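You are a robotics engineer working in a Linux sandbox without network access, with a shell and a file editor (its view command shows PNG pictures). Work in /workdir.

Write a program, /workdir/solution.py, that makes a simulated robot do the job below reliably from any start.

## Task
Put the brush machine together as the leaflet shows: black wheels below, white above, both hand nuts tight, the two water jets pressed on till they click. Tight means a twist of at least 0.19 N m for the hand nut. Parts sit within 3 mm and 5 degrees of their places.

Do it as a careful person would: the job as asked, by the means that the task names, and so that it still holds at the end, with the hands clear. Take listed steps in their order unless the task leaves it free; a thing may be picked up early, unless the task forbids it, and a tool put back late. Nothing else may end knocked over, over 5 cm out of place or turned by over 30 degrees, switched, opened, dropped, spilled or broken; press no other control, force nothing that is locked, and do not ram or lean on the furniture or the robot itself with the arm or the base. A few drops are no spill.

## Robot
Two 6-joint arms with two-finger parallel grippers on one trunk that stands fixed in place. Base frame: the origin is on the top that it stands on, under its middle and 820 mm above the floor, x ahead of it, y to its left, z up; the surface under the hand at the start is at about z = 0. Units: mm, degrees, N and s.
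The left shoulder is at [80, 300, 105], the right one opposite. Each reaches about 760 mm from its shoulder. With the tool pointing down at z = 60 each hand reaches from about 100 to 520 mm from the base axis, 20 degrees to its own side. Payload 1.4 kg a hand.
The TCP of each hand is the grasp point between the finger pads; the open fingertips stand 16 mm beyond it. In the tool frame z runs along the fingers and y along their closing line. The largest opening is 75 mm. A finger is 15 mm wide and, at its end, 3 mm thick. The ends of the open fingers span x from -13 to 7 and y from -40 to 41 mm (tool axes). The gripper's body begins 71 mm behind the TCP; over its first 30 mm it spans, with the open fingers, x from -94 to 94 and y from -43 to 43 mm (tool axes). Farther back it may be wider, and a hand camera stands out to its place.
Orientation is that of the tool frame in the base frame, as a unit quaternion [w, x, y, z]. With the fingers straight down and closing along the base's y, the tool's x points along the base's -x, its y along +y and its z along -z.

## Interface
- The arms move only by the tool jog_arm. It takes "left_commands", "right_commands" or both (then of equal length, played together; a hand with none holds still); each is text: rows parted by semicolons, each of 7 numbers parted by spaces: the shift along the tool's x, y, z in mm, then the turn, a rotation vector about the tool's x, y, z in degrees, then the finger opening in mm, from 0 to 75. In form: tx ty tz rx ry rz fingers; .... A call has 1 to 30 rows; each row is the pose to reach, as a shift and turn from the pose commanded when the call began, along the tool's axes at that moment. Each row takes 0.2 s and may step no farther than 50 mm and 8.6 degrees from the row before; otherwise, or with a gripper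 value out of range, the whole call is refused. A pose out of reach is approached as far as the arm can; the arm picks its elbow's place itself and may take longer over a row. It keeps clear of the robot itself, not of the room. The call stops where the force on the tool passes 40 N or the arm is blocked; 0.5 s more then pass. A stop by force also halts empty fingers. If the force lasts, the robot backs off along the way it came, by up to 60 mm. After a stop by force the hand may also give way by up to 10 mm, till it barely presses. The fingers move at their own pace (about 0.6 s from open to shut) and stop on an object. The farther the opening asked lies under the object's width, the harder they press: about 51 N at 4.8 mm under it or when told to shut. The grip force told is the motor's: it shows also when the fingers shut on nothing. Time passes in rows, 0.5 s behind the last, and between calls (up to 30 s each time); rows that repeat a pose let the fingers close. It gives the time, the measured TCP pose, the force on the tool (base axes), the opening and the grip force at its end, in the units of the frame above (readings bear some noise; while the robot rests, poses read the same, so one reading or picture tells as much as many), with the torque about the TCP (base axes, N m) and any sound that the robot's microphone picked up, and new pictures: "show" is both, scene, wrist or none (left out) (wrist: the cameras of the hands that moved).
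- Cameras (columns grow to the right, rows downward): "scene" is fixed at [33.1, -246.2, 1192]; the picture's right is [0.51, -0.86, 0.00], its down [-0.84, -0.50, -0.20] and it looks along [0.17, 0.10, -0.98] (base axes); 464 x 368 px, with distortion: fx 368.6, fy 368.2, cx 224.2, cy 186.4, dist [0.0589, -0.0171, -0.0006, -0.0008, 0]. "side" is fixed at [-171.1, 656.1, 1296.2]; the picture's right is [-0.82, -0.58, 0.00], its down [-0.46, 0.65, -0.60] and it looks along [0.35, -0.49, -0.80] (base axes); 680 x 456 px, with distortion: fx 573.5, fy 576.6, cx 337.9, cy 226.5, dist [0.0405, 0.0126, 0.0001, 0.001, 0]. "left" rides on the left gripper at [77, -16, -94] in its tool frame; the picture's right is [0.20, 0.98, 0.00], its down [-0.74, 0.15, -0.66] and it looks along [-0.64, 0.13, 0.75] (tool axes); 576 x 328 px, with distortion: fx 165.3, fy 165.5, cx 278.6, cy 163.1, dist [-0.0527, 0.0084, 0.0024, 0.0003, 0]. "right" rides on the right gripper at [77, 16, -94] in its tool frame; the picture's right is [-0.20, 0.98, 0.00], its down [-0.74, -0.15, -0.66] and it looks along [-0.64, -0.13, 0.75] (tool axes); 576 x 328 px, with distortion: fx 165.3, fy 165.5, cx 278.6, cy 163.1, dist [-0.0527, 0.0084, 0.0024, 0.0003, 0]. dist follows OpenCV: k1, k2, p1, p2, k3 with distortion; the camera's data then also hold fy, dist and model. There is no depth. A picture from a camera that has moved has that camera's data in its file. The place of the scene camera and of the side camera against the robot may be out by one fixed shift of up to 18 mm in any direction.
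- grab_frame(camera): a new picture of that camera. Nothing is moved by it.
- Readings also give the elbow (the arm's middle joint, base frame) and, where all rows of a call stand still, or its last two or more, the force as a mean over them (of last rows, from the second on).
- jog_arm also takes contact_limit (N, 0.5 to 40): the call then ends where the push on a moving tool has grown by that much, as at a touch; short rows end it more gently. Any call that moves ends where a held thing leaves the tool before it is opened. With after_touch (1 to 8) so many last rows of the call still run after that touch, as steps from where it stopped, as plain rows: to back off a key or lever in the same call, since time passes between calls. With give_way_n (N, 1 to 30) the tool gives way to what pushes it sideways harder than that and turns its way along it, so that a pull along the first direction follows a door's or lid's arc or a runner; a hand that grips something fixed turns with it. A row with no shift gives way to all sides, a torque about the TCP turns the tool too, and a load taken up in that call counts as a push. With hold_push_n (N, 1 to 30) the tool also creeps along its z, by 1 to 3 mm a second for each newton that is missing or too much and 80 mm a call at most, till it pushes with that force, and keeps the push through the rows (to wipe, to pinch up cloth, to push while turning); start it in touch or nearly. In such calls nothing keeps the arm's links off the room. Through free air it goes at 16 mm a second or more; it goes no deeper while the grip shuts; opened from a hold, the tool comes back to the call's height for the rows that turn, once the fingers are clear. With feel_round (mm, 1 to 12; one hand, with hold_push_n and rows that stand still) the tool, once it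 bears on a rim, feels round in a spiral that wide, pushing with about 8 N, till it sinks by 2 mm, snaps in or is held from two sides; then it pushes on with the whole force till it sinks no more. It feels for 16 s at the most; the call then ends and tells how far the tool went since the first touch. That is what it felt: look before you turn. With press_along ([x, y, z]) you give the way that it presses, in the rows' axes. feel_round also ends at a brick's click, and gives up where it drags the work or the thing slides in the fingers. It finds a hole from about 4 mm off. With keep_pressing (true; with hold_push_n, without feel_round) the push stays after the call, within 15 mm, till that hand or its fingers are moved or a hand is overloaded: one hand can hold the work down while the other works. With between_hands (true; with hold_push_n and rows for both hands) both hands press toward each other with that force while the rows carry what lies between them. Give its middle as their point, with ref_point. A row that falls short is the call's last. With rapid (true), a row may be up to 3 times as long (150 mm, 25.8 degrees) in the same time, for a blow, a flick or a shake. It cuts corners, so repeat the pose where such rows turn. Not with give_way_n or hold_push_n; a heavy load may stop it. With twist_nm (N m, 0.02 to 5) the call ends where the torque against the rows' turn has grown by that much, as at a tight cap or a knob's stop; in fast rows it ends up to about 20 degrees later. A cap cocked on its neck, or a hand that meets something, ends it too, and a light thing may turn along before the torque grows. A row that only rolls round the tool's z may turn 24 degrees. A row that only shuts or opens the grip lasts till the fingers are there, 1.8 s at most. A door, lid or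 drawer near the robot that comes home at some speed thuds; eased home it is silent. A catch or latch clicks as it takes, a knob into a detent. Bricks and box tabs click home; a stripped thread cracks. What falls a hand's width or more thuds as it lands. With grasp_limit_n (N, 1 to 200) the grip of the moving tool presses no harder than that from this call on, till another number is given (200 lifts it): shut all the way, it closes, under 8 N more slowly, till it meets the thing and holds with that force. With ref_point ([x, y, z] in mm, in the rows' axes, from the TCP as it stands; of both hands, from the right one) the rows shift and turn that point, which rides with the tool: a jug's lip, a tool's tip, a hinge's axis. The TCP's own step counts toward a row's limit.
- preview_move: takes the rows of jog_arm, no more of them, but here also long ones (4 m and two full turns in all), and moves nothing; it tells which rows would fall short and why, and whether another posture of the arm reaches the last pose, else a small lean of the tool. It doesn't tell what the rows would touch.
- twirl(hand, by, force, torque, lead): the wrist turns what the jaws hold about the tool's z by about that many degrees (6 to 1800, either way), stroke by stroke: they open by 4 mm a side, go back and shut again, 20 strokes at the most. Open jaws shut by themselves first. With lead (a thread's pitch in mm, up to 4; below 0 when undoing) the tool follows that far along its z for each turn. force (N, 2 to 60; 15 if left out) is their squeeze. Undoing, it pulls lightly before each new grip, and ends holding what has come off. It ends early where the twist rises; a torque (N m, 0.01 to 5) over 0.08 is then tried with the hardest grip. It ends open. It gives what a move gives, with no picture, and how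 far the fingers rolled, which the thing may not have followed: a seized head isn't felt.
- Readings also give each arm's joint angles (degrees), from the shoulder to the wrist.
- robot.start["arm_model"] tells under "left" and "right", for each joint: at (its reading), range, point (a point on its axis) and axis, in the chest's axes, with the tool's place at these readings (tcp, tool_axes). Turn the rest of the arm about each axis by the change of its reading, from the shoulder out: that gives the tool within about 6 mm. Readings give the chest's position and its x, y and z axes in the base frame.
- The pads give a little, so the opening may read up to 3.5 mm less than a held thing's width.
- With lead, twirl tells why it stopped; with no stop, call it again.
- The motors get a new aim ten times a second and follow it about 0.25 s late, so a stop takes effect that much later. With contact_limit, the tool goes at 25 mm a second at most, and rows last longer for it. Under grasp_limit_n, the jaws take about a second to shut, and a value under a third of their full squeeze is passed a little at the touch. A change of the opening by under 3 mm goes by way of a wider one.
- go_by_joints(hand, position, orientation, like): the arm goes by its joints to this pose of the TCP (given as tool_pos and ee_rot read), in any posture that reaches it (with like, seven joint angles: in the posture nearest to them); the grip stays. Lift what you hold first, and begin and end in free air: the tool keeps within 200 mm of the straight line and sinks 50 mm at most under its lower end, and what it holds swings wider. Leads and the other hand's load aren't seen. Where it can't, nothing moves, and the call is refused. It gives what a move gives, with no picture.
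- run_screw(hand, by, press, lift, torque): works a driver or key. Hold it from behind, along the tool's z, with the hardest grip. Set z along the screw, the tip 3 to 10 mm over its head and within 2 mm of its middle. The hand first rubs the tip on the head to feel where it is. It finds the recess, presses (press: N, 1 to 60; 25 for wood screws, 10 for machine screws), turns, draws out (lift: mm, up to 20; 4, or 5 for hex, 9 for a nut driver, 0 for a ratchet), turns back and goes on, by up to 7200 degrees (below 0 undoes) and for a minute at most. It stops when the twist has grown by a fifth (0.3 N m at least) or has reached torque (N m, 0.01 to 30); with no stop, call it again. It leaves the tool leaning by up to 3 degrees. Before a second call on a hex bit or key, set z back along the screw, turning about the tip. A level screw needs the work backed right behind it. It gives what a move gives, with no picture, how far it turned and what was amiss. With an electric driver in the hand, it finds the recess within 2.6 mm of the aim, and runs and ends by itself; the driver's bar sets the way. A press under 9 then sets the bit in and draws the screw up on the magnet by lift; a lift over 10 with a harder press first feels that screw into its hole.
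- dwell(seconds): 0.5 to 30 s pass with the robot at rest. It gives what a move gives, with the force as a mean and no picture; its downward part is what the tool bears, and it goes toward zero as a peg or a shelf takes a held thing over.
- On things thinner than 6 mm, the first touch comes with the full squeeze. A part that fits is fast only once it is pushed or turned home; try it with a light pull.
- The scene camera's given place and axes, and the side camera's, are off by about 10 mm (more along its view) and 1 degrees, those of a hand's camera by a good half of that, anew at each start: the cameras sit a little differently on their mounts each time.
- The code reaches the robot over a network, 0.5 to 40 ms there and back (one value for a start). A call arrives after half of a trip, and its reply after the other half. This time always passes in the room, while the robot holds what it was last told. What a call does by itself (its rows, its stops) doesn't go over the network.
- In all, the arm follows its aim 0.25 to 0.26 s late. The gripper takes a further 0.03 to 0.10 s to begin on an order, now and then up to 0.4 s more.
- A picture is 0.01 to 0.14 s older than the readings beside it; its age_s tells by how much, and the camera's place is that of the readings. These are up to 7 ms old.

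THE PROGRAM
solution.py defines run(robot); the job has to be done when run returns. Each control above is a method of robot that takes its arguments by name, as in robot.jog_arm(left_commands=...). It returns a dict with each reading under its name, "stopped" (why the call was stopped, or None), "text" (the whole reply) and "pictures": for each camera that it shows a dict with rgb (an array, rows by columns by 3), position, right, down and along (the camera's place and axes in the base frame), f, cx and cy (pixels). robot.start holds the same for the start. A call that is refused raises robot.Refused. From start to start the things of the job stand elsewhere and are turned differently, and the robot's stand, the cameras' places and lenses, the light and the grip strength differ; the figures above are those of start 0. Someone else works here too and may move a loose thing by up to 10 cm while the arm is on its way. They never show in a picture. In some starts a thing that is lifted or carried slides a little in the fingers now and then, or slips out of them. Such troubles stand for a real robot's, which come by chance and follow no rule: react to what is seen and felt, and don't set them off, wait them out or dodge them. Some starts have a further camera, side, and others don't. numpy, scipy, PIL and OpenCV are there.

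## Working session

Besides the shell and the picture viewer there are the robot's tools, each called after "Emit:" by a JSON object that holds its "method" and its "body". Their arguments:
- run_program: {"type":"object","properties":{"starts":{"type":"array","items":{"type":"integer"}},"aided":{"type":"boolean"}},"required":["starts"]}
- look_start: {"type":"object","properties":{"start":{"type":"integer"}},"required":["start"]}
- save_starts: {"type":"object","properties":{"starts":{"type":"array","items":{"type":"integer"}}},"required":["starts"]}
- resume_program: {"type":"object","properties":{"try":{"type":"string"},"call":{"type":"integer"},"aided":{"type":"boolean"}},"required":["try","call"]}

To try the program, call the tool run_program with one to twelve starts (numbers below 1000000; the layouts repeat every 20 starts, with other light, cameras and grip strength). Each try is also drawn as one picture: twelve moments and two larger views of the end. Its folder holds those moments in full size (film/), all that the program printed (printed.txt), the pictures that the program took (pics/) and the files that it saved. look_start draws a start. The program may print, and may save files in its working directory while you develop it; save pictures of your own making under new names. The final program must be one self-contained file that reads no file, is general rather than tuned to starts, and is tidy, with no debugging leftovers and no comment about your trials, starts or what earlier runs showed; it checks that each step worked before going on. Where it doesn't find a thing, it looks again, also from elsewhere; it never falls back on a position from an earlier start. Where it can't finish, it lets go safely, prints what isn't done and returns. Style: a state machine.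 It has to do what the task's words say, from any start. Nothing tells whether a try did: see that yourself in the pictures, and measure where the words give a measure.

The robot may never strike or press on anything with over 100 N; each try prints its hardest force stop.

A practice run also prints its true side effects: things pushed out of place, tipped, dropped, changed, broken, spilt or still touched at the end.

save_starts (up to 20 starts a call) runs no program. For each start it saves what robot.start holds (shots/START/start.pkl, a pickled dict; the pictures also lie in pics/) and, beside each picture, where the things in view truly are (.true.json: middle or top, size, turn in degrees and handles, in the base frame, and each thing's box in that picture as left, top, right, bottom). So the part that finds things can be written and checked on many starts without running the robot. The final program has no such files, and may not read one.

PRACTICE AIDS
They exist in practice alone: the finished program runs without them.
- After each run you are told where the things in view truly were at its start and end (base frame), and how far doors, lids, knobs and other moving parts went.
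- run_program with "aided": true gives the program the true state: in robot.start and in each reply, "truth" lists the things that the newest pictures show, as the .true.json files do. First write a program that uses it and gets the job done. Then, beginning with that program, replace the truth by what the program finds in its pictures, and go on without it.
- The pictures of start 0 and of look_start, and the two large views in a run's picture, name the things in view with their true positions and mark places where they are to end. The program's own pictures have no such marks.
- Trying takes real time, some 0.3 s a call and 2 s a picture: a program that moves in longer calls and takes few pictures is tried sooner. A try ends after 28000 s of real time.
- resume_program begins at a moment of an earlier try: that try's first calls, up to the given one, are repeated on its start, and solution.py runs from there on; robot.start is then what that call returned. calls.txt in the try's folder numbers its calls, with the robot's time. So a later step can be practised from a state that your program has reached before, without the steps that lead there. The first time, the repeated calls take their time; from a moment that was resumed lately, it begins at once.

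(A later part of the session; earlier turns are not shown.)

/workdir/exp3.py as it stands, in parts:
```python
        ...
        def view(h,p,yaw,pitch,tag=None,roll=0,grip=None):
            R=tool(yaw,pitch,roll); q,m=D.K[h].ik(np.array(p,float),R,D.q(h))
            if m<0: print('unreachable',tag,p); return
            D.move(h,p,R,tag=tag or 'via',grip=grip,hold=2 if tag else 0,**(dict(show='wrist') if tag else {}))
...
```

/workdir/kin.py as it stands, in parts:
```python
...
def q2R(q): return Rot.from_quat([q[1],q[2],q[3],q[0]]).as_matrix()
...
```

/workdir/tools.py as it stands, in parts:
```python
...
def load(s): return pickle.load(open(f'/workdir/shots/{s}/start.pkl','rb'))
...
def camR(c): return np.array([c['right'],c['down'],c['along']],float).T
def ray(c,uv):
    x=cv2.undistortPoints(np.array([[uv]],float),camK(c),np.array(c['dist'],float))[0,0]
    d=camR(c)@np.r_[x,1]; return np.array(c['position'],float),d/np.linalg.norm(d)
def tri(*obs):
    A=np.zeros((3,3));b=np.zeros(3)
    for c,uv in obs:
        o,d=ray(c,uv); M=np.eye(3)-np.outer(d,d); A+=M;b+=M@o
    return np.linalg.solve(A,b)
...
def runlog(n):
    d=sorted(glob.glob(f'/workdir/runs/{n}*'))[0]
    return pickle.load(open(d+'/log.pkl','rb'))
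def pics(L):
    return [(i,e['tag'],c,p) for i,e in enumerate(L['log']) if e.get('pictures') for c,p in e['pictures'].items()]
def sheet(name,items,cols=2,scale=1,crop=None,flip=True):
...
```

View /workdir/tmp/a.png

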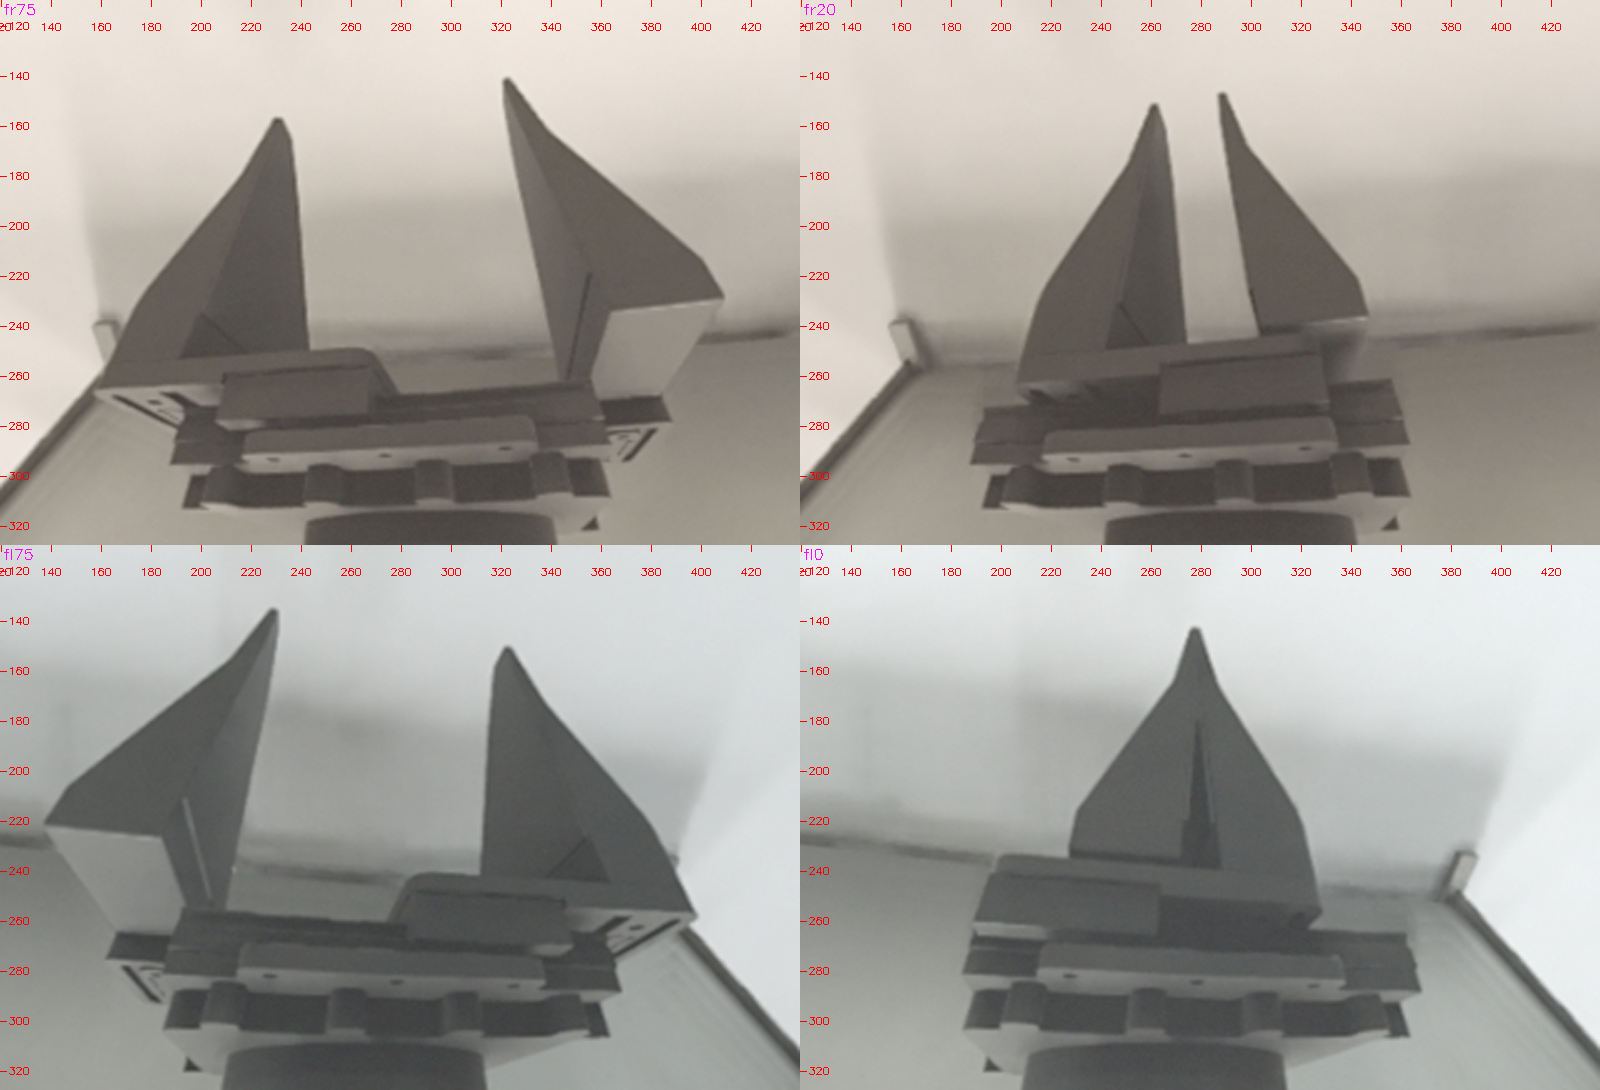

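View /workdir/tmp/b.png

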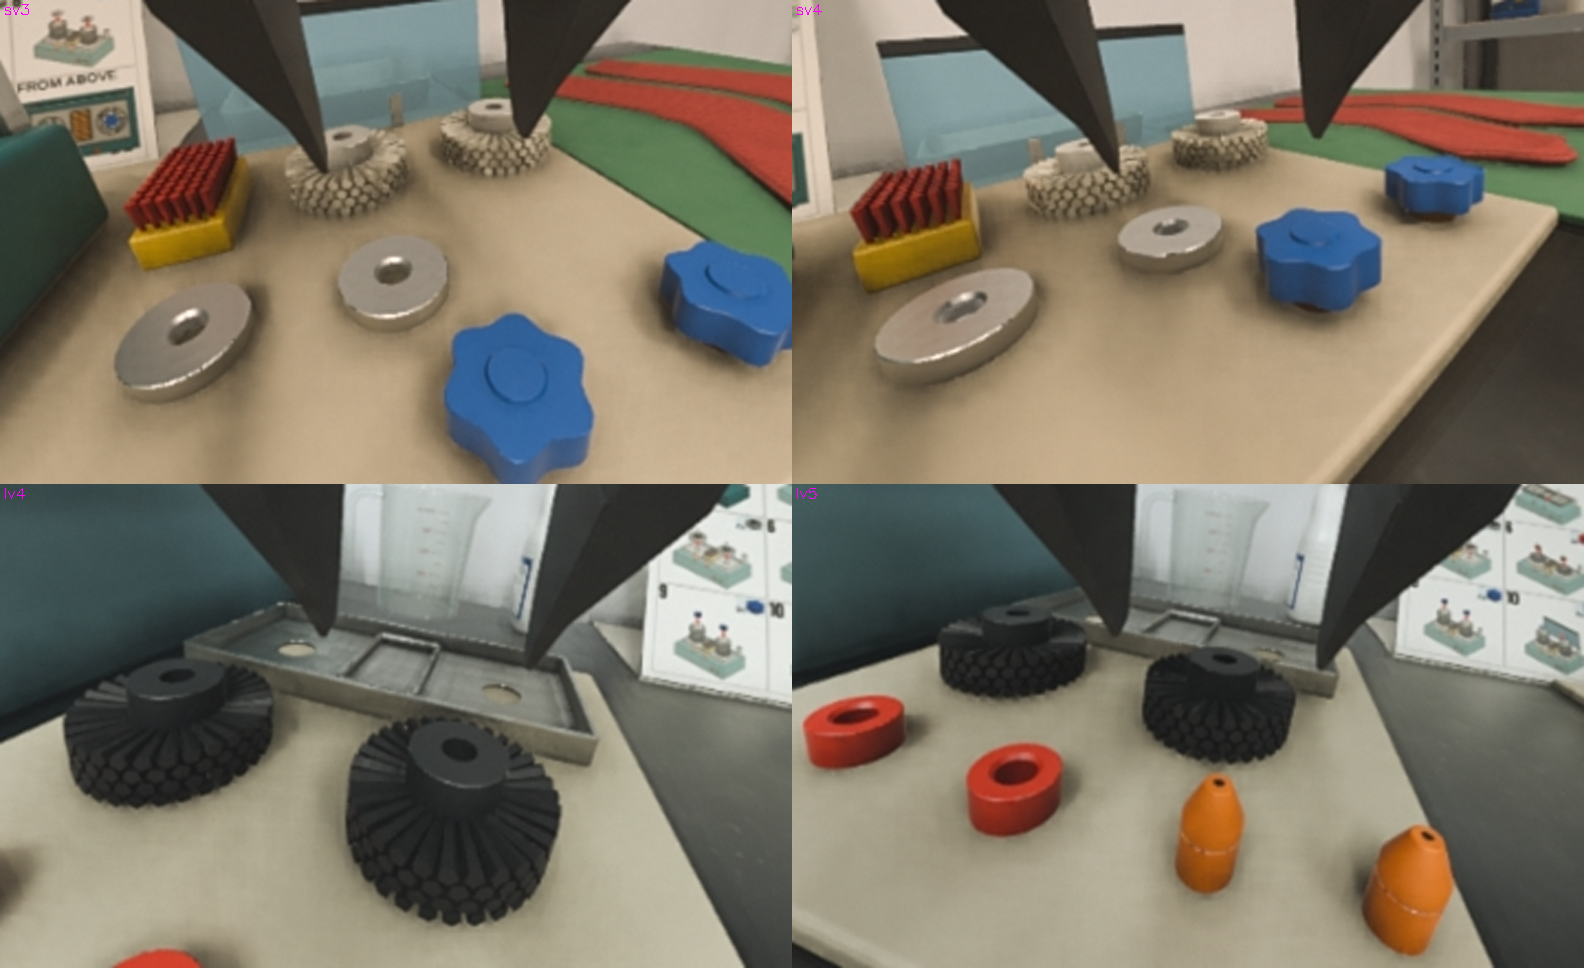

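```bash
cd /workdir; python3 -c "
from tools import *; from kin import *
np.set_printoptions(precision=1,suppress=True,linewidth=200)
L=runlog('004_start4'); G={t:p for i,t,c,p in pics(L)}; E={t:L['log'][i] for i,t,c,p in pics(L)}
def tc(t,h,sg):
    c=dict(G[t]); e=E[t]; R=q2R(e[h+'_ee_rot']); p=np.array(e[h+'_tool_pos'])
    c['position']=R.T@(c['position']-p)-[0,sg*e[h+'_grip_width']/2,0]
    for k in ('right','down','along'): c[k]=R.T@c[k]
    return c
print(tc('fr75','right',0)['position'],camR(tc('fr75','right',0)).round(4).tolist())
print(tc('fl75','left',0)['position'],camR(tc('fl75','left',0)).round(4).tolist())
for n,a,b in [('tip',(322,141),(289,147)),('kink',(339,163),(299,169)),('c1',(400,213),(343,222)),('c2',(409,228),(347,236)),('in',(364,234),(304,241))]:
    print('R+',n,tri((tc('fr75','right',1),a),(tc('fr20','right',1),b)))
for n,a,b in [('tip',(231,157),(261.5,151)),('sh',(236,164),(265,158)),('kink',(217,179),(251,174)),('c1',(175,231),(217,224)),('c2',(158,264),(207,262))]:
    print('R-',n,tri((tc('fr75','right',-1),a),(tc('fr20','right',-1),b)))
for n,a,b in [('tip',(229,135),(277,143)),('kink',(212,155),(269,165)),('c1',(147,206),(230,216)),('c2',(137,221),(227,232)),('in',(185,226),(272,235))]:
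    print('L-',n,tri((tc('fl75','left',-1),a),(tc('fl0','left',-1),b)))
for n,a,b in [('tip',(323,150),(278,143)),('kink',(337,172),(286,165)),('c1',(380,222),(320,217)),('c2',(398,257),(328,257))]:
    print('L+',n,tri((tc('fl75','left',1),a),(tc('fl0','left',1),b)))
c=tc('fr75','right',-1)
for uv in [(231,157),(236,164),(239,200),(243,249),(212,222),(200,236),(191,252)]:
    o,d=ray(c,uv); print(uv,o+d*(0-o[1])/d[1])
"
```

```text
[ 77.5  16.1 -93.8] [[-0.2006, -0.7387, -0.6434], [0.9797, -0.1508, -0.1322], [0.0007, -0.6569, 0.7539]]
[ 77.  -16.2 -93.6] [[0.2044, -0.7388, -0.6423], [0.9789, 0.1554, 0.1329], [0.0017, -0.6559, 0.755]]
R+ tip [-3.3 -1.5 19.8]
R+ kink [-2.9  4.3 -9.1]
R+ c1 [ -2.1  22.3 -51.4]
R+ c2 [ -1.6  22.1 -59. ]
R+ in [ -1.8   2.2 -59.3]
R- tip [-0.7 -4.1 15.8]
R- sh [-10.2  -3.7  17.7]
R- kink [ -2.3 -10.7  -7.6]
R- c1 [  0.4 -24.2 -48.1]
R- c2 [  2.  -23.1 -67.2]
L- tip [ 4.1 -2.7 15.9]
L- kink [  3.5  -7.8 -10.3]
L- c1 [  3.8 -24.8 -51.4]
L- c2 [  4.2 -24.4 -59.3]
L- in [  4.9  -4.5 -59.1]
L+ tip [ 5.9 -2.2 14.2]
L+ kink [ 5.4  3.5 -9.7]
L+ c1 [  3.6  21.6 -45.5]
L+ c2 [  5.1  20.8 -65.7]
(231, 157) [4.6 0.  7.8]
(236, 164) [-5.1  0.  10.2]
(239, 200) [-23.9   0.  -12.9]
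(243, 249) [-46.9   0.  -42.4]
(212, 222) [  1.9   0.  -46.6]
(200, 236) [  7.9   0.  -57.4]
(191, 252) [ 10.1   0.  -65.8]
```

```bash
mkdir -p /workdir/src; cd /workdir; cat > src/a_head.py <<'EOF'
import itertools
from collections import namedtuple

import cv2
import numpy as np
from scipy.spatial import ConvexHull
from scipy.spatial.transform import Rotation

# ---------------------------------------------------------------------------
# Poses (4 x 4 matrices; mm and degrees)
# ---------------------------------------------------------------------------


def pose(shift=(0, 0, 0), turn=(0, 0, 0)):
    """The pose with this origin, turned by this rotation vector."""
    matrix = np.eye(4)
    matrix[:3, :3] = cv2.Rodrigues(np.radians(np.array(turn, float)))[0]
    matrix[:3, 3] = shift
    return matrix


def inverse(matrix):
    result = np.eye(4)
    result[:3, :3] = matrix[:3, :3].T
    result[:3, 3] = -matrix[:3, :3].T @ matrix[:3, 3]
    return result


def apply(matrix, points):
    return np.asarray(points, float) @ matrix[:3, :3].T + matrix[:3, 3]


def turn_of(matrix):
    return np.degrees(Rotation.from_matrix(matrix[:3, :3]).as_rotvec())


def yaw_of(matrix):
    return np.degrees(np.arctan2(matrix[1, 0] - matrix[0, 1], matrix[0, 0] + matrix[1, 1]))


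def tilt_of(matrix):
    return np.degrees(np.arccos(np.clip(matrix[2, 2], -1, 1)))


def upright(position, yaw=0.0):
    return pose(position, (0, 0, yaw))


def nudged(matrix, step):
    """The pose shifted by step[:3] and turned about its origin by step[3:], in the outer axes."""
    result = pose(turn=step[3:6]) @ matrix
    result[:3, 3] = matrix[:3, 3] + step[:3]
    return result


def shifted(matrix, x=0.0, y=0.0, z=0.0):
    return pose((x, y, z)) @ matrix


def gap(target, source):
    """The step that nudges source onto target."""
    return np.r_[target[:3, 3] - source[:3, 3], turn_of(target @ inverse(source))]


def norm(vector):
    return float(np.linalg.norm(vector))


def wrap(angle, period=360.0):
    return (angle + period / 2) % period - period / 2


EOF
cat > src/b_vision.py <<'EOF'
# ---------------------------------------------------------------------------
# Seeing: shapes made of convex bodies, fitted to the edges in a picture
# ---------------------------------------------------------------------------

# What falls off across a body's outline, as weights on red, green and blue.
CONTRAST = {
    "teal": (-1.0, 0.5, 0.5),
    "metal": (1.0, -0.5, -0.5),
    "red": (0.9, -0.9, 0.0),
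    "yellow": (0.5, 0.3, -0.8),
    "orange": (0.7, 0.0, -0.7),
    "blue": (-0.8, 0.0, 0.8),
    "dark": (-0.33, -0.34, -0.33),
    "light": (0.33, 0.34, 0.33),
    "any": (0.0, 0.0, 0.0),
}


class Body:
    """The hull of some points, grown by a rounding radius. With no contrast it only hides."""

    def __init__(self, points, contrast=None, weight=1.0, rounding=0.0, solid=True):
        self.points = np.array(points, float)
        self.contrast, self.weight, self.rounding = contrast, weight, rounding
        self.centre = self.points.mean(0)
        self.radius = np.linalg.norm(self.points - self.centre, axis=1).max() + rounding
        self.solid = solid
        self.planes = None

    def hides(self, eye, points, margin):
        """Which points lie behind the body, or within the margin of its shadow."""
        hidden = np.zeros(len(points), bool)
        rays, offset = points - eye, self.centre - eye
        along = np.clip(rays @ offset / (rays ** 2).sum(1), 0, 1)
        near = np.linalg.norm(rays * along[:, None] - offset, axis=1) < self.radius + margin
        if not (self.solid and near.any()):
            return hidden
        if self.planes is None:
            self.planes = np.unique(ConvexHull(self.points).equations.round(5), axis=0)
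        rate = rays[near] @ self.planes[:, :3].T + 1e-9
        depth = self.planes[:, :3] @ eye + self.planes[:, 3] - self.rounding
        for grow in (-0.4 - self.rounding / 2, margin):
            cross = (grow - depth) / rate
            enter = np.where(rate < 0, cross, 0).max(1)
            leave = np.where(rate > 0, cross, np.inf).min(1)
            hidden[near] |= (enter < leave) & ((enter if grow < 0 else leave) < 1)
        return hidden


class View:
    """A picture and its lens. Points are given in the camera's own axes."""

    def __init__(self, picture):
        self.rgb = np.asarray(picture["rgb"], np.float32)
        self.size = np.array(self.rgb.shape[1::-1])
        self.focal = np.array([picture["f"], picture.get("fy", picture["f"])], float)
        self.centre = np.array([picture["cx"], picture["cy"]], float)
        self.dist = np.array(picture.get("dist", np.zeros(5)), float)
        self.stated = np.eye(4)
        axes = np.array([picture["right"], picture["down"], picture["along"]], float).T
        self.stated[:3, :3] = Rotation.from_matrix(axes).as_matrix()
        self.stated[:3, 3] = picture["position"]
        self.slopes = {}

    def pixels(self, points):
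        flat = np.clip(points[..., :2] / np.maximum(points[..., 2:], 1e-3), -4, 4)
        x, y = flat[..., 0], flat[..., 1]
        k1, k2, p1, p2, k3 = self.dist
        square = x * x + y * y
        capped = np.minimum(square, 2 * ((self.size / 2 / self.focal) ** 2).sum())
        scale = 1 + capped * (k1 + capped * (k2 + capped * k3))
        bent = np.stack([x * scale + 2 * p1 * x * y + p2 * (square + 2 * x * x),
                         y * scale + 2 * p2 * x * y + p1 * (square + 2 * y * y)], -1)
        return bent * self.focal + self.centre

    def rays(self, pixels):
        lens = np.array([[self.focal[0], 0, self.centre[0]], [0, self.focal[1], self.centre[1]], [0, 0, 1]])
        flat = cv2.undistortPoints(np.array(pixels, float).reshape(-1, 1, 2), lens, self.dist)[:, 0]
        return np.c_[flat, np.ones(len(flat))]

    def holds(self, pixels, border=3):
        return ((pixels >= border) & (pixels <= self.size - 1 - border)).all(-1)

    @staticmethod
    def read(image, pixels, how=cv2.INTER_LINEAR):
        grid = pixels.astype(np.float32)
        return cv2.remap(image, grid[..., 0], grid[..., 1], how, borderMode=cv2.BORDER_REPLICATE)

    def edge_strength(self, pixels, normals, contrast, blur):
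        """How sharply the given contrast falls off along the normals, against the local brightness."""
        if blur not in self.slopes:
            smooth = cv2.GaussianBlur(self.rgb, (0, 0), blur)
            light = cv2.GaussianBlur(self.rgb.mean(2), (0, 0), 6)[..., None] + 50
            gain = np.hypot(blur, 1.0) * 2.5 / 8 / light
            self.slopes[blur] = [cv2.Sobel(smooth, -1, *axis) * gain for axis in ((1, 0), (0, 1))]
        right, down = (self.read(slope, pixels, cv2.INTER_CUBIC) for slope in self.slopes[blur])
        across = right * normals[..., :1] + down * normals[..., 1:]
        along = down * normals[..., :1] - right * normals[..., 1:]
        signed = -(across * contrast).sum(-1) - 0.5 * np.abs((along * contrast).sum(-1))
        unsigned = (np.linalg.norm(across, axis=-1) - 0.5 * np.linalg.norm(along, axis=-1)) / 2
        return np.maximum(np.where(contrast.any(-1), signed, unsigned), 0)


Outline = namedtuple("Outline", "points outward contrast weight body")


def body_outline(view, body, placed, spacing):
    """Evenly spaced points on the body's silhouette, and the way out from each, in its own axes."""
    seen = apply(placed, body.points)
    front = np.flatnonzero(seen[:, 2] > 15)
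    if len(front) < 3:
        return np.zeros((0, 3)), np.zeros((0, 3))
    flat = seen[front, :2] / seen[front, 2:]
    ring = cv2.convexHull(flat.astype(np.float32), returnPoints=False)[:, 0]
    start, end = front[ring], front[np.roll(ring, -1)]
    lengths = np.linalg.norm(view.pixels(seen[end]) - view.pixels(seen[start]), axis=1) + 1e-6
    count = max(int(lengths.sum() / spacing), 10)
    place = np.interp((np.arange(count) + 0.5) * lengths.sum() / count,
                      np.r_[0, np.cumsum(lengths)], np.arange(len(ring) + 1))
    start, end, part = start[place.astype(int)], end[place.astype(int)], place % 1
    part = part * seen[start, 2] / (part * seen[start, 2] + (1 - part) * seen[end, 2])
    side = body.points[end] - body.points[start]
    points = body.points[start] + part[:, None] * side
    outward = np.cross(side, points - inverse(placed)[:3, 3])
    outward /= np.linalg.norm(outward, axis=1, keepdims=True) + 1e-9
    outward *= np.sign(((points - body.centre) * outward).sum(1, keepdims=True))
    return points + body.rounding * outward, outward


def hidden_by(scene, points, margin=1.5):
    """Which points (camera axes) are hidden by any of the scene's (shape, pose) pairs."""
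    hidden = np.zeros(len(points), bool)
    for shape, placed in scene:
        back = inverse(placed)
        local = apply(back, points)
        for body in shape:
            hidden |= body.hides(back[:3, 3], local, margin)
    return hidden


def outline(view, shape, placed, scene=(), spacing=3.0, whole=False):
    """The visible edges of a shape; with whole, also those that fall outside the picture."""
    found = []
    for number, body in enumerate(shape):
        if body.contrast:
            points, outward = body_outline(view, body, placed, spacing)
            ones = np.ones(len(points))
            found.append((points, outward, np.outer(ones, CONTRAST[body.contrast]),
                          ones * body.weight, np.full(len(points), number)))
    edges = Outline(*(np.concatenate(column) for column in zip(*found)))
    seen = apply(placed, edges.points)
    keep = (seen[:, 2] > 15) & (whole | view.holds(view.pixels(seen)))
    keep[keep] = ~hidden_by([(shape, placed), *scene], seen[keep])
    return Outline(*(column[keep] for column in edges))


def edge_pixels(view, edges, placed):
    """Pixels and outward normals of the edges, for one pose or a stack of poses."""
    axes, origin = np.swapaxes(placed[..., :3, :3], -1, -2), placed[..., None, :3, 3]
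    seen = edges.points @ axes + origin
    pixels = view.pixels(seen)
    along = view.pixels(seen + 0.1 * np.cross(edges.outward @ axes, seen / np.maximum(seen[..., 2:], 1))) - pixels
    normals = np.stack([-along[..., 1], along[..., 0]], -1)
    return pixels, normals / (np.linalg.norm(normals, axis=-1, keepdims=True) + 1e-9)


def likeness(strength):
    return strength / (strength + 0.08)


def score_poses(view, edges, poses, blur=1.5, mask=None):
    """For each pose, how well the edges lie on the picture's own (0 to 1), and how much is in sight."""
    scores, shares = [], []
    for chunk in np.array_split(poses, 1 + len(poses) // 400):
        pixels, normals = edge_pixels(view, edges, chunk)
        weight = edges.weight * view.holds(pixels)
        if mask is not None:
            weight = weight * view.read(mask, pixels, cv2.INTER_NEAREST)
        match = likeness(view.edge_strength(pixels, normals, edges.contrast, blur))
        scores.append((match * weight).sum(1) / (weight.sum(1) + 0.05 * edges.weight.sum()))
        shares.append(weight.sum(1) / edges.weight.sum())
    return np.concatenate(scores), np.concatenate(shares)


def match_edges(view, edges, placed, reach):
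    """For each edge point: its pixel, its normal, the way to the best edge near it, and that edge's likeness."""
    pixels, normals = edge_pixels(view, edges, placed)
    steps = np.arange(-np.ceil(4 * reach) - 2, np.ceil(4 * reach) + 3) / 2
    strength = view.edge_strength(pixels[:, None] + steps[:, None] * normals[:, None], normals[:, None],
                                  edges.contrast[:, None], 0.6 if reach < 2.5 else 1.0)
    before, middle, after = strength[:, :-2], strength[:, 1:-1], strength[:, 2:]
    peaks = likeness(middle) * ((middle >= before) & (middle > after))
    best = np.arange(len(pixels)), (peaks * np.exp(-0.5 * (steps[1:-1] / reach) ** 2)).argmax(1)
    bend = np.minimum(before[best] - 2 * middle[best] + after[best], -1e-9)
    way = steps[1:-1][best[1]] + 0.25 * np.clip((before[best] - after[best]) / bend, -1, 1)
    return pixels, normals, way, peaks[best]


Fit = namedtuple("Fit", "values covariance support counts")


def fit(view, shapes, poses_at, covariance, start=None, scene=(), reaches=(4, 3, 2, 1.5, 1, 1)):
    """Fit values, expected to be zero within the covariance, so that poses_at(values) suits the picture.

    Each shape's outline may also seem a fraction of a pixel too fat or thin. Its support tells which
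    share of its visible outline has an edge under it in the end.
    """
    size = len(covariance)
    prior = np.eye(size + len(shapes)) / 0.3 ** 2
    prior[:size, :size] = np.linalg.inv(covariance)
    values = np.r_[np.zeros(size) if start is None else start, np.zeros(len(shapes))]
    support, counts = np.zeros(len(shapes)), np.zeros(len(shapes))
    for round_, reach in enumerate(reaches):
        poses = poses_at(values[:size])
        if round_ % 2 == 0:
            pairs = list(zip(shapes, poses))
            outlines = [outline(view, *pair, [*pairs[:n], *pairs[n + 1:], *scene]) for n, pair in enumerate(pairs)]
        varied = [poses_at(values[:size] + 0.01 * step) for step in np.eye(size)]
        rows = []
        for n, edges in enumerate(outlines):
            counts[n] = edges.weight.sum()
            if not counts[n]:
                continue
            pixels, normals, way, match = match_edges(view, edges, poses[n], reach)
            moved = np.array([view.pixels(apply(other[n], edges.points)) for other in varied])
            slope = np.zeros((len(way), len(values)))
            slope[:, :size] = ((moved - pixels) * normals).sum(-1).T / 0.01
            slope[:, size + n] = 1
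            miss = way - values[size + n]
            support[n] = (edges.weight * np.minimum(match / 0.4, 1) * (np.abs(miss) < 1.2)).sum() / counts[n]
            rows.append((slope, miss, edges.weight * match))
        information = prior
        if rows:
            slope, miss, weight = (np.concatenate(column) for column in zip(*rows))
            step = np.zeros(len(values))
            for _ in range(5):
                trust = weight / (1 + ((miss - slope @ step) / (0.7 * reach)) ** 2) ** 2 / (0.7 * reach) ** 2
                information = prior + slope.T @ (slope * trust[:, None])
                step = np.linalg.solve(information, slope.T @ (trust * miss) - prior @ values)
            values = values + step
    return Fit(values[:size], np.linalg.inv(information)[:size, :size], support, counts)


def spread(*sigmas):
    return np.diag(np.square(np.array(sigmas, float)))


def grid(*axes):
    return np.array(list(itertools.product(*axes)), float)


def span(half, step):
    return np.arange(-int(half / step), int(half / step) + 1) * float(step)


def ring(radius, z, x=0.0, y=0.0, sides=32, phase=0.0):
    angles = np.radians(phase) + np.arange(sides) * 2 * np.pi / sides
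    return np.c_[x + radius * np.cos(angles), y + radius * np.sin(angles), np.full(sides, float(z))]


def lathe(*profile, **where):
    """Points of a body of revolution through the (radius, z) pairs."""
    return np.vstack([ring(radius, z, **where) for radius, z in profile])


def block(xs, ys, zs):
    return grid(xs, ys, zs)


EOF
cat > off.py <<'EOF'
import sys
from tools import *
exec(open('/workdir/src/a_head.py').read()); exec(open('/workdir/src/b_vision.py').read())
np.set_printoptions(precision=2,suppress=True,linewidth=200)
def reading(e,h):
    q=e[h+'_ee_rot']; T=np.eye(4); T[:3,:3]=Rotation.from_quat([q[1],q[2],q[3],q[0]]).as_matrix(); T[:3,3]=e[h+'_tool_pos']; return T
def overlay(view,pairs,scene=(),scale=3,crop=None,gamma=1,flip=True):
    im=(255*(view.rgb/255)**gamma).astype(np.uint8); im=cv2.resize(im,None,fx=scale,fy=scale,interpolation=cv2.INTER_CUBIC)
    for n,(s,T) in enumerate(pairs):
        if not any(b.contrast for b in s): continue
        e=outline(view,s,T,[*pairs[:n],*pairs[n+1:],*scene])
        if not len(e.points): continue
        px,nr,way,m=match_edges(view,e,T,1)
        for p,w,mm in zip(px,way,m):
            cv2.circle(im,tuple(np.round(((p+.5)*scale-.5)*4).astype(int)),5,(0,255,0) if abs(w)<1.2 and mm>.25 else (255,0,255),-1,cv2.LINE_AA,2)
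    if crop: im=im[int(crop[1]*scale):int(crop[3]*scale),int(crop[0]*scale):int(crop[2]*scale)]
    return np.ascontiguousarray(im[::-1,::-1]) if flip else im
class Meas:
    """edge measurement whose points follow the shape's dimensions"""
    def __init__(s,view,shape,T,scene,reach):
        s.e=outline(view,shape,T,scene); s.view=view; s.ok=len(s.e.points)>0
        if not s.ok: return
        s.px,s.nr,s.way,s.m=match_edges(view,s.e,T,reach); s.w=s.e.weight*s.m
        s.idx=[]
        for b in np.unique(s.e.body):
            k=np.flatnonzero(s.e.body==b); B=shape[b]; core=s.e.points[k]-B.rounding*s.e.outward[k]
            seen=apply(T,B.points); fr=np.flatnonzero(seen[:,2]>15)
            r=fr[cv2.convexHull((seen[fr,:2]/seen[fr,2:]).astype(np.float32),returnPoints=False)[:,0]]; r2=np.roll(r,-1)
            A=B.points[r]; D=B.points[r2]-A
            t=np.clip(((core[:,None]-A)*D).sum(-1)/((D*D).sum(-1)+1e-12),0,1); j=np.linalg.norm(A+t[...,None]*D-core[:,None],axis=-1).argmin(1)
            s.idx.append((b,k,r[j],r2[j],t[np.arange(len(k)),j][:,None]))
    def res(s,shape,T):
        P=np.zeros_like(s.e.points)
        for b,k,i,j,t in s.idx:
            B=shape[b]; P[k]=B.points[i]*(1-t)+B.points[j]*t+B.rounding*s.e.outward[k]
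        return s.way-((s.view.pixels(apply(T,P))-s.px)*s.nr).sum(1)
EOF
cat > fit_fingers.py <<'EOF'
from off import *
D0=dict(nx=3,tz=16,tz2=13.5,fx=-7,fz=16,ty=2,ky=5.5,kz=-9.5,kfx=-20,cy=23.5,cz=-50,bx=-60,bz=-50,ez=-60)
SIG=dict(tz=.02,nx=3)
def finger(d,sg):
    f=lambda P:np.array(P,float)*[1,sg,1]
    t=(d['fz']-d['kz'])/(d['fz']-d['bz']); kx=d['fx']+(d['bx']-d['fx'])*t
    kink=[(d['nx'],0,d['kz']),(d['nx'],d['ky'],d['kz']),(kx,0,d['kz']),(d['kfx'],d['ky']*.6,d['kz'])]
    tip=[(d['nx'],0,d['tz2']),(d['nx'],d['ty'],d['tz2']),(d['nx']-2.5,0,d['tz']),(d['nx']-2.5,d['ty']*.8,d['tz']),(d['fx'],0,d['fz']),(d['fx'],d['ty']*.8,d['fz'])]
    root=[(d['nx'],0,d['cz']),(d['nx'],d['cy'],d['cz']),(d['bx'],0,d['bz']),(d['bx'],8,d['bz'])]
    return [Body(f(tip+kink),'dark',2),Body(f(kink+root),'dark')]
RAIL=[Body(block((-95,8),(-65,65),(-100,-47)))]
data=[]
for s in (1,4,10,14):
    L=pickle.load(open(f'runs/004_start{s}/log.pkl','rb'))
    for h in ('left','right'):
        V=[(View(p),L['log'][i]) for i,t,c,p in pics(L) if t[:2]=='f'+h[0]]
        data.append(dict(h=h,V=[(v,e[h+'_grip_width']) for v,e in V],M=inverse(reading(V[0][1],h))@V[0][0].stated,x=np.zeros(6)))
def poses(c,x,w): 
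    C=inverse(nudged(c['M'],x)); return [C@pose((0,sg*w/2,0)) for sg in (1,-1)],C
d=dict(D0); keys=list(d)
for c in data:
    sh=[finger(d,1),finger(d,-1)]; G=grid(span(12,2),span(12,2),span(12,2)); tot=0
    for v,w in c['V'][:3]:
        P,C=poses(c,c['x'],w)
        for k in range(2):
            e=outline(v,sh[k],P[k],[(RAIL,C)],5); T=np.repeat(P[k][None],len(G),0); T[:,:3,3]-=G@C[:3,:3].T
            tot=tot+score_poses(v,e,T)[0]
    c['x'][:3]=G[tot.argmax()]
for reach in (4,3,3,2,2,1.5,1,1,1,1):
    n=len(keys); N=n+6*len(data); H=np.zeros((N,N)); g=np.zeros(N)
    sh=[finger(d,1),finger(d,-1)]; shv=[[finger({**d,k:d[k]+.01},sg) for sg in (1,-1)] for k in keys]; al=[]
    for ci,c in enumerate(data):
        I=np.r_[:n,n+6*ci:n+6*ci+6]
        for v,w in c['V']:
            P,C=poses(c,c['x'],w); Pv=[poses(c,c['x']+.01*e,w)[0] for e in np.eye(6)]
            for k in range(2):
                m=Meas(v,sh[k],P[k],[(RAIL,C),(sh[1-k],P[1-k])],reach); r=m.res(sh[k],P[k])
                J=np.array([r-m.res(s[k],P[k]) for s in shv]+[r-m.res(sh[k],p[k]) for p in Pv]).T/.01
                W=m.w/(1+(r/(.7*reach))**2)**2/.5; H[np.ix_(I,I)]+=J.T@(J*W[:,None]); g[I]+=J.T@(W*r); al.append(r)
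    sg=np.r_[[SIG.get(k,5) for k in keys],np.tile([3,3,3,.5,.5,.5],len(data))]
    x=np.r_[[d[k]-D0[k] for k in keys],np.concatenate([c['x'] for c in data])]
    st=np.linalg.solve(H+np.diag(sg**-2.),g-x/sg**2)
    for i,k in enumerate(keys): d[k]+=st[i]
    for ci,c in enumerate(data): c['x']+=st[n+6*ci:n+6*ci+6]
    print(reach,np.median(np.abs(np.concatenate(al))))
print({k:round(v,1) for k,v in d.items()})
for c in data: print(c['h'],c['x'])
print(np.mean([c['x'] for c in data],0))
it=[]
for c in data[2:4]:
    for v,w in c['V'][:3]:
        P,C=poses(c,c['x'],w); it.append(('',overlay(v,list(zip([finger(d,1),finger(d,-1)],P)),[(RAIL,C)],2,(140,120,420,260),.6,False)))
sheet('a.png',it,3,1,flip=False)
EOF
time python3 fit_fingers.py
```

```text
4 1.14277910265668
3 0.4464549438570929
3 0.431989032181159
2 0.4203694905010558
2 0.4114329409487829
1.5 0.41154364822268563
1 0.40805227263504873
1 0.3965359152609298
1 0.38479835520915023
1 0.37402020223625065
{'nx': np.float64(3.7), 'tz': np.float64(16.0), 'tz2': np.float64(15.1), 'fx': np.float64(-8.6), 'fz': np.float64(16.0), 'ty': np.float64(2.3), 'ky': np.float64(5.9), 'kz': np.float64(-8.7), 'kfx': np.float64(-19.9), 'cy': np.float64(22.9), 'cz': np.float64(-50.2), 'bx': np.float64(-60.5), 'bz': np.float64(-49.6), 'ez': np.float64(-60.0)}
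left [-7.69  5.17 11.47  0.01  0.15  1.1 ]
right [ 5.35 -0.55 -9.69  0.4  -0.57 -0.15]
left [-0.46  1.48 -2.43 -0.57  0.25  0.65]
right [ 3.63  2.12 -0.56 -0.49  0.06 -0.15]
left [-7.16  4.85  5.45 -0.68  0.06  0.49]
right [-0.49  0.11 -4.79 -0.36  0.24 -0.38]
left [ 7.52 -1.43 -5.55  0.34 -0.    0.05]
right [-0.72 -1.82  4.12 -0.54 -0.27  0.39]
[-0.    1.24 -0.25 -0.24 -0.01  0.25]
real	0m6.387s
user	0m5.059s
sys	0m1.207s
```

View /workdir/tmp/a.png

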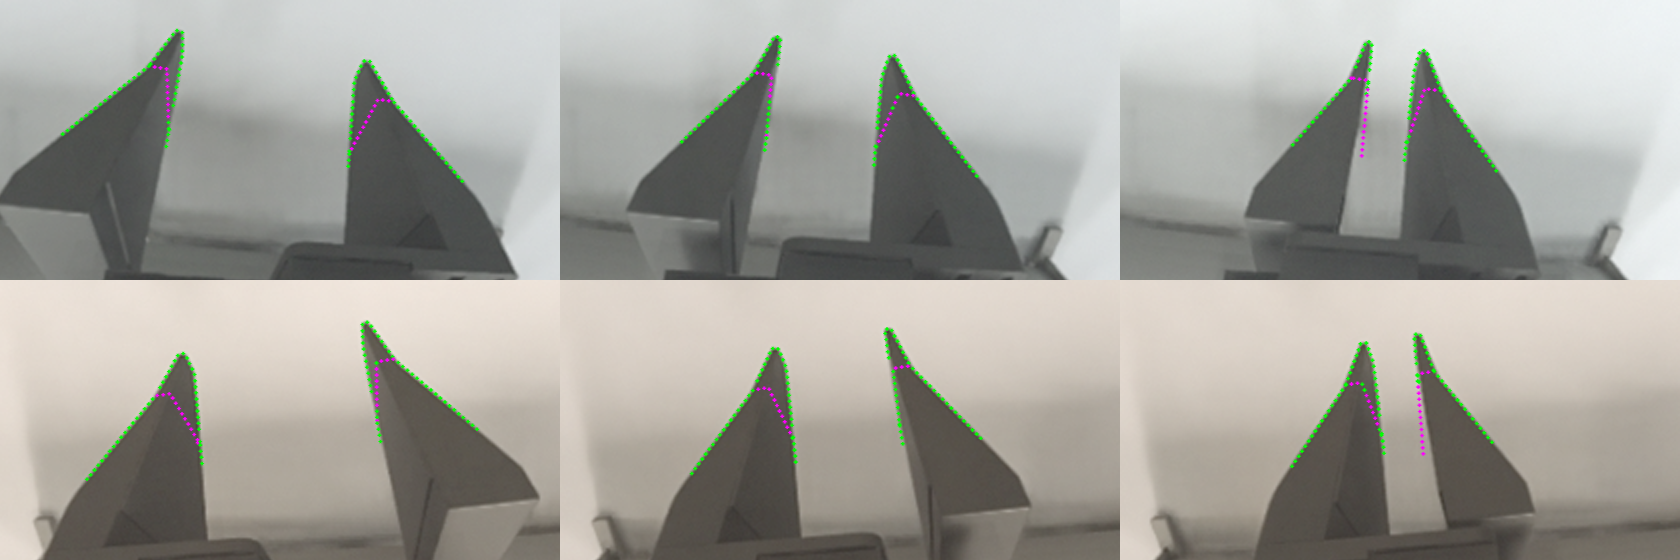

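```bash
cd /workdir; python3 - <<'EOF'
s=open('src/b_vision.py').read()
old=s[s.index("    found = []\n    for number, body in enumerate(shape):"):s.index("    edges = Outline(*(np.concatenate")]
new='''    eye, found = inverse(placed)[:3, 3], []
    for number, body in enumerate(shape):
        if body.contrast:
            points, outward = body_outline(view, body, placed, spacing)
            free = np.ones(len(points), bool)
            for other in shape:
                if other is not body and other.contrast == body.contrast != "any" and body.solid:
                    free &= ~other.hides(eye, eye + 3 * (points + outward - eye), 0)
            ones = np.ones(free.sum())
            found.append((points[free], outward[free], np.outer(ones, CONTRAST[body.contrast]),
                          ones * body.weight, np.full(len(ones), number)))
'''
s=s.replace(old,new); open('src/b_vision.py','w').write(s)
s=open('fit_fingers.py').read()
s=s.replace("ez=-60)","iy=3,ky0=0.3)").replace("root=[(d['nx'],0,d['cz'])","root=[(d['nx'],d['iy'],d['cz'])").replace("kink=[(d['nx'],0,d['kz'])","kink=[(d['nx'],d['ky0'],d['kz'])").replace("print({k:round(v,1)","print({k:round(float(v),1)")
open('fit_fingers.py','w').write(s)
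EOF
python3 fit_fingers.py | tail -11
```

```text
1 0.2346459223146225
{'nx': 3.6, 'tz': 16.0, 'tz2': 15.2, 'fx': -8.6, 'fz': 15.8, 'ty': 2.3, 'ky': 6.6, 'kz': -10.4, 'kfx': -19.6, 'cy': 23.1, 'cz': -50.0, 'bx': -60.0, 'bz': -49.2, 'iy': 4.5, 'ky0': 0.9}
left [-7.91  3.62 11.39 -0.35  0.19  0.47]
right [ 5.36 -0.51 -9.69  0.42 -0.55 -0.16]
left [-0.45  0.9  -2.5  -0.68  0.23  0.44]
right [ 3.53  3.26 -0.43 -0.28 -0.01  0.29]
left [-7.21  4.09  5.31 -0.85  0.07  0.2 ]
right [-0.46  0.71 -4.81 -0.25  0.19 -0.16]
left [ 7.6  -1.95 -5.71  0.25 -0.03 -0.12]
right [-0.6  -1.49  4.18 -0.48 -0.36  0.51]
[-0.02  1.08 -0.28 -0.28 -0.03  0.19]
```

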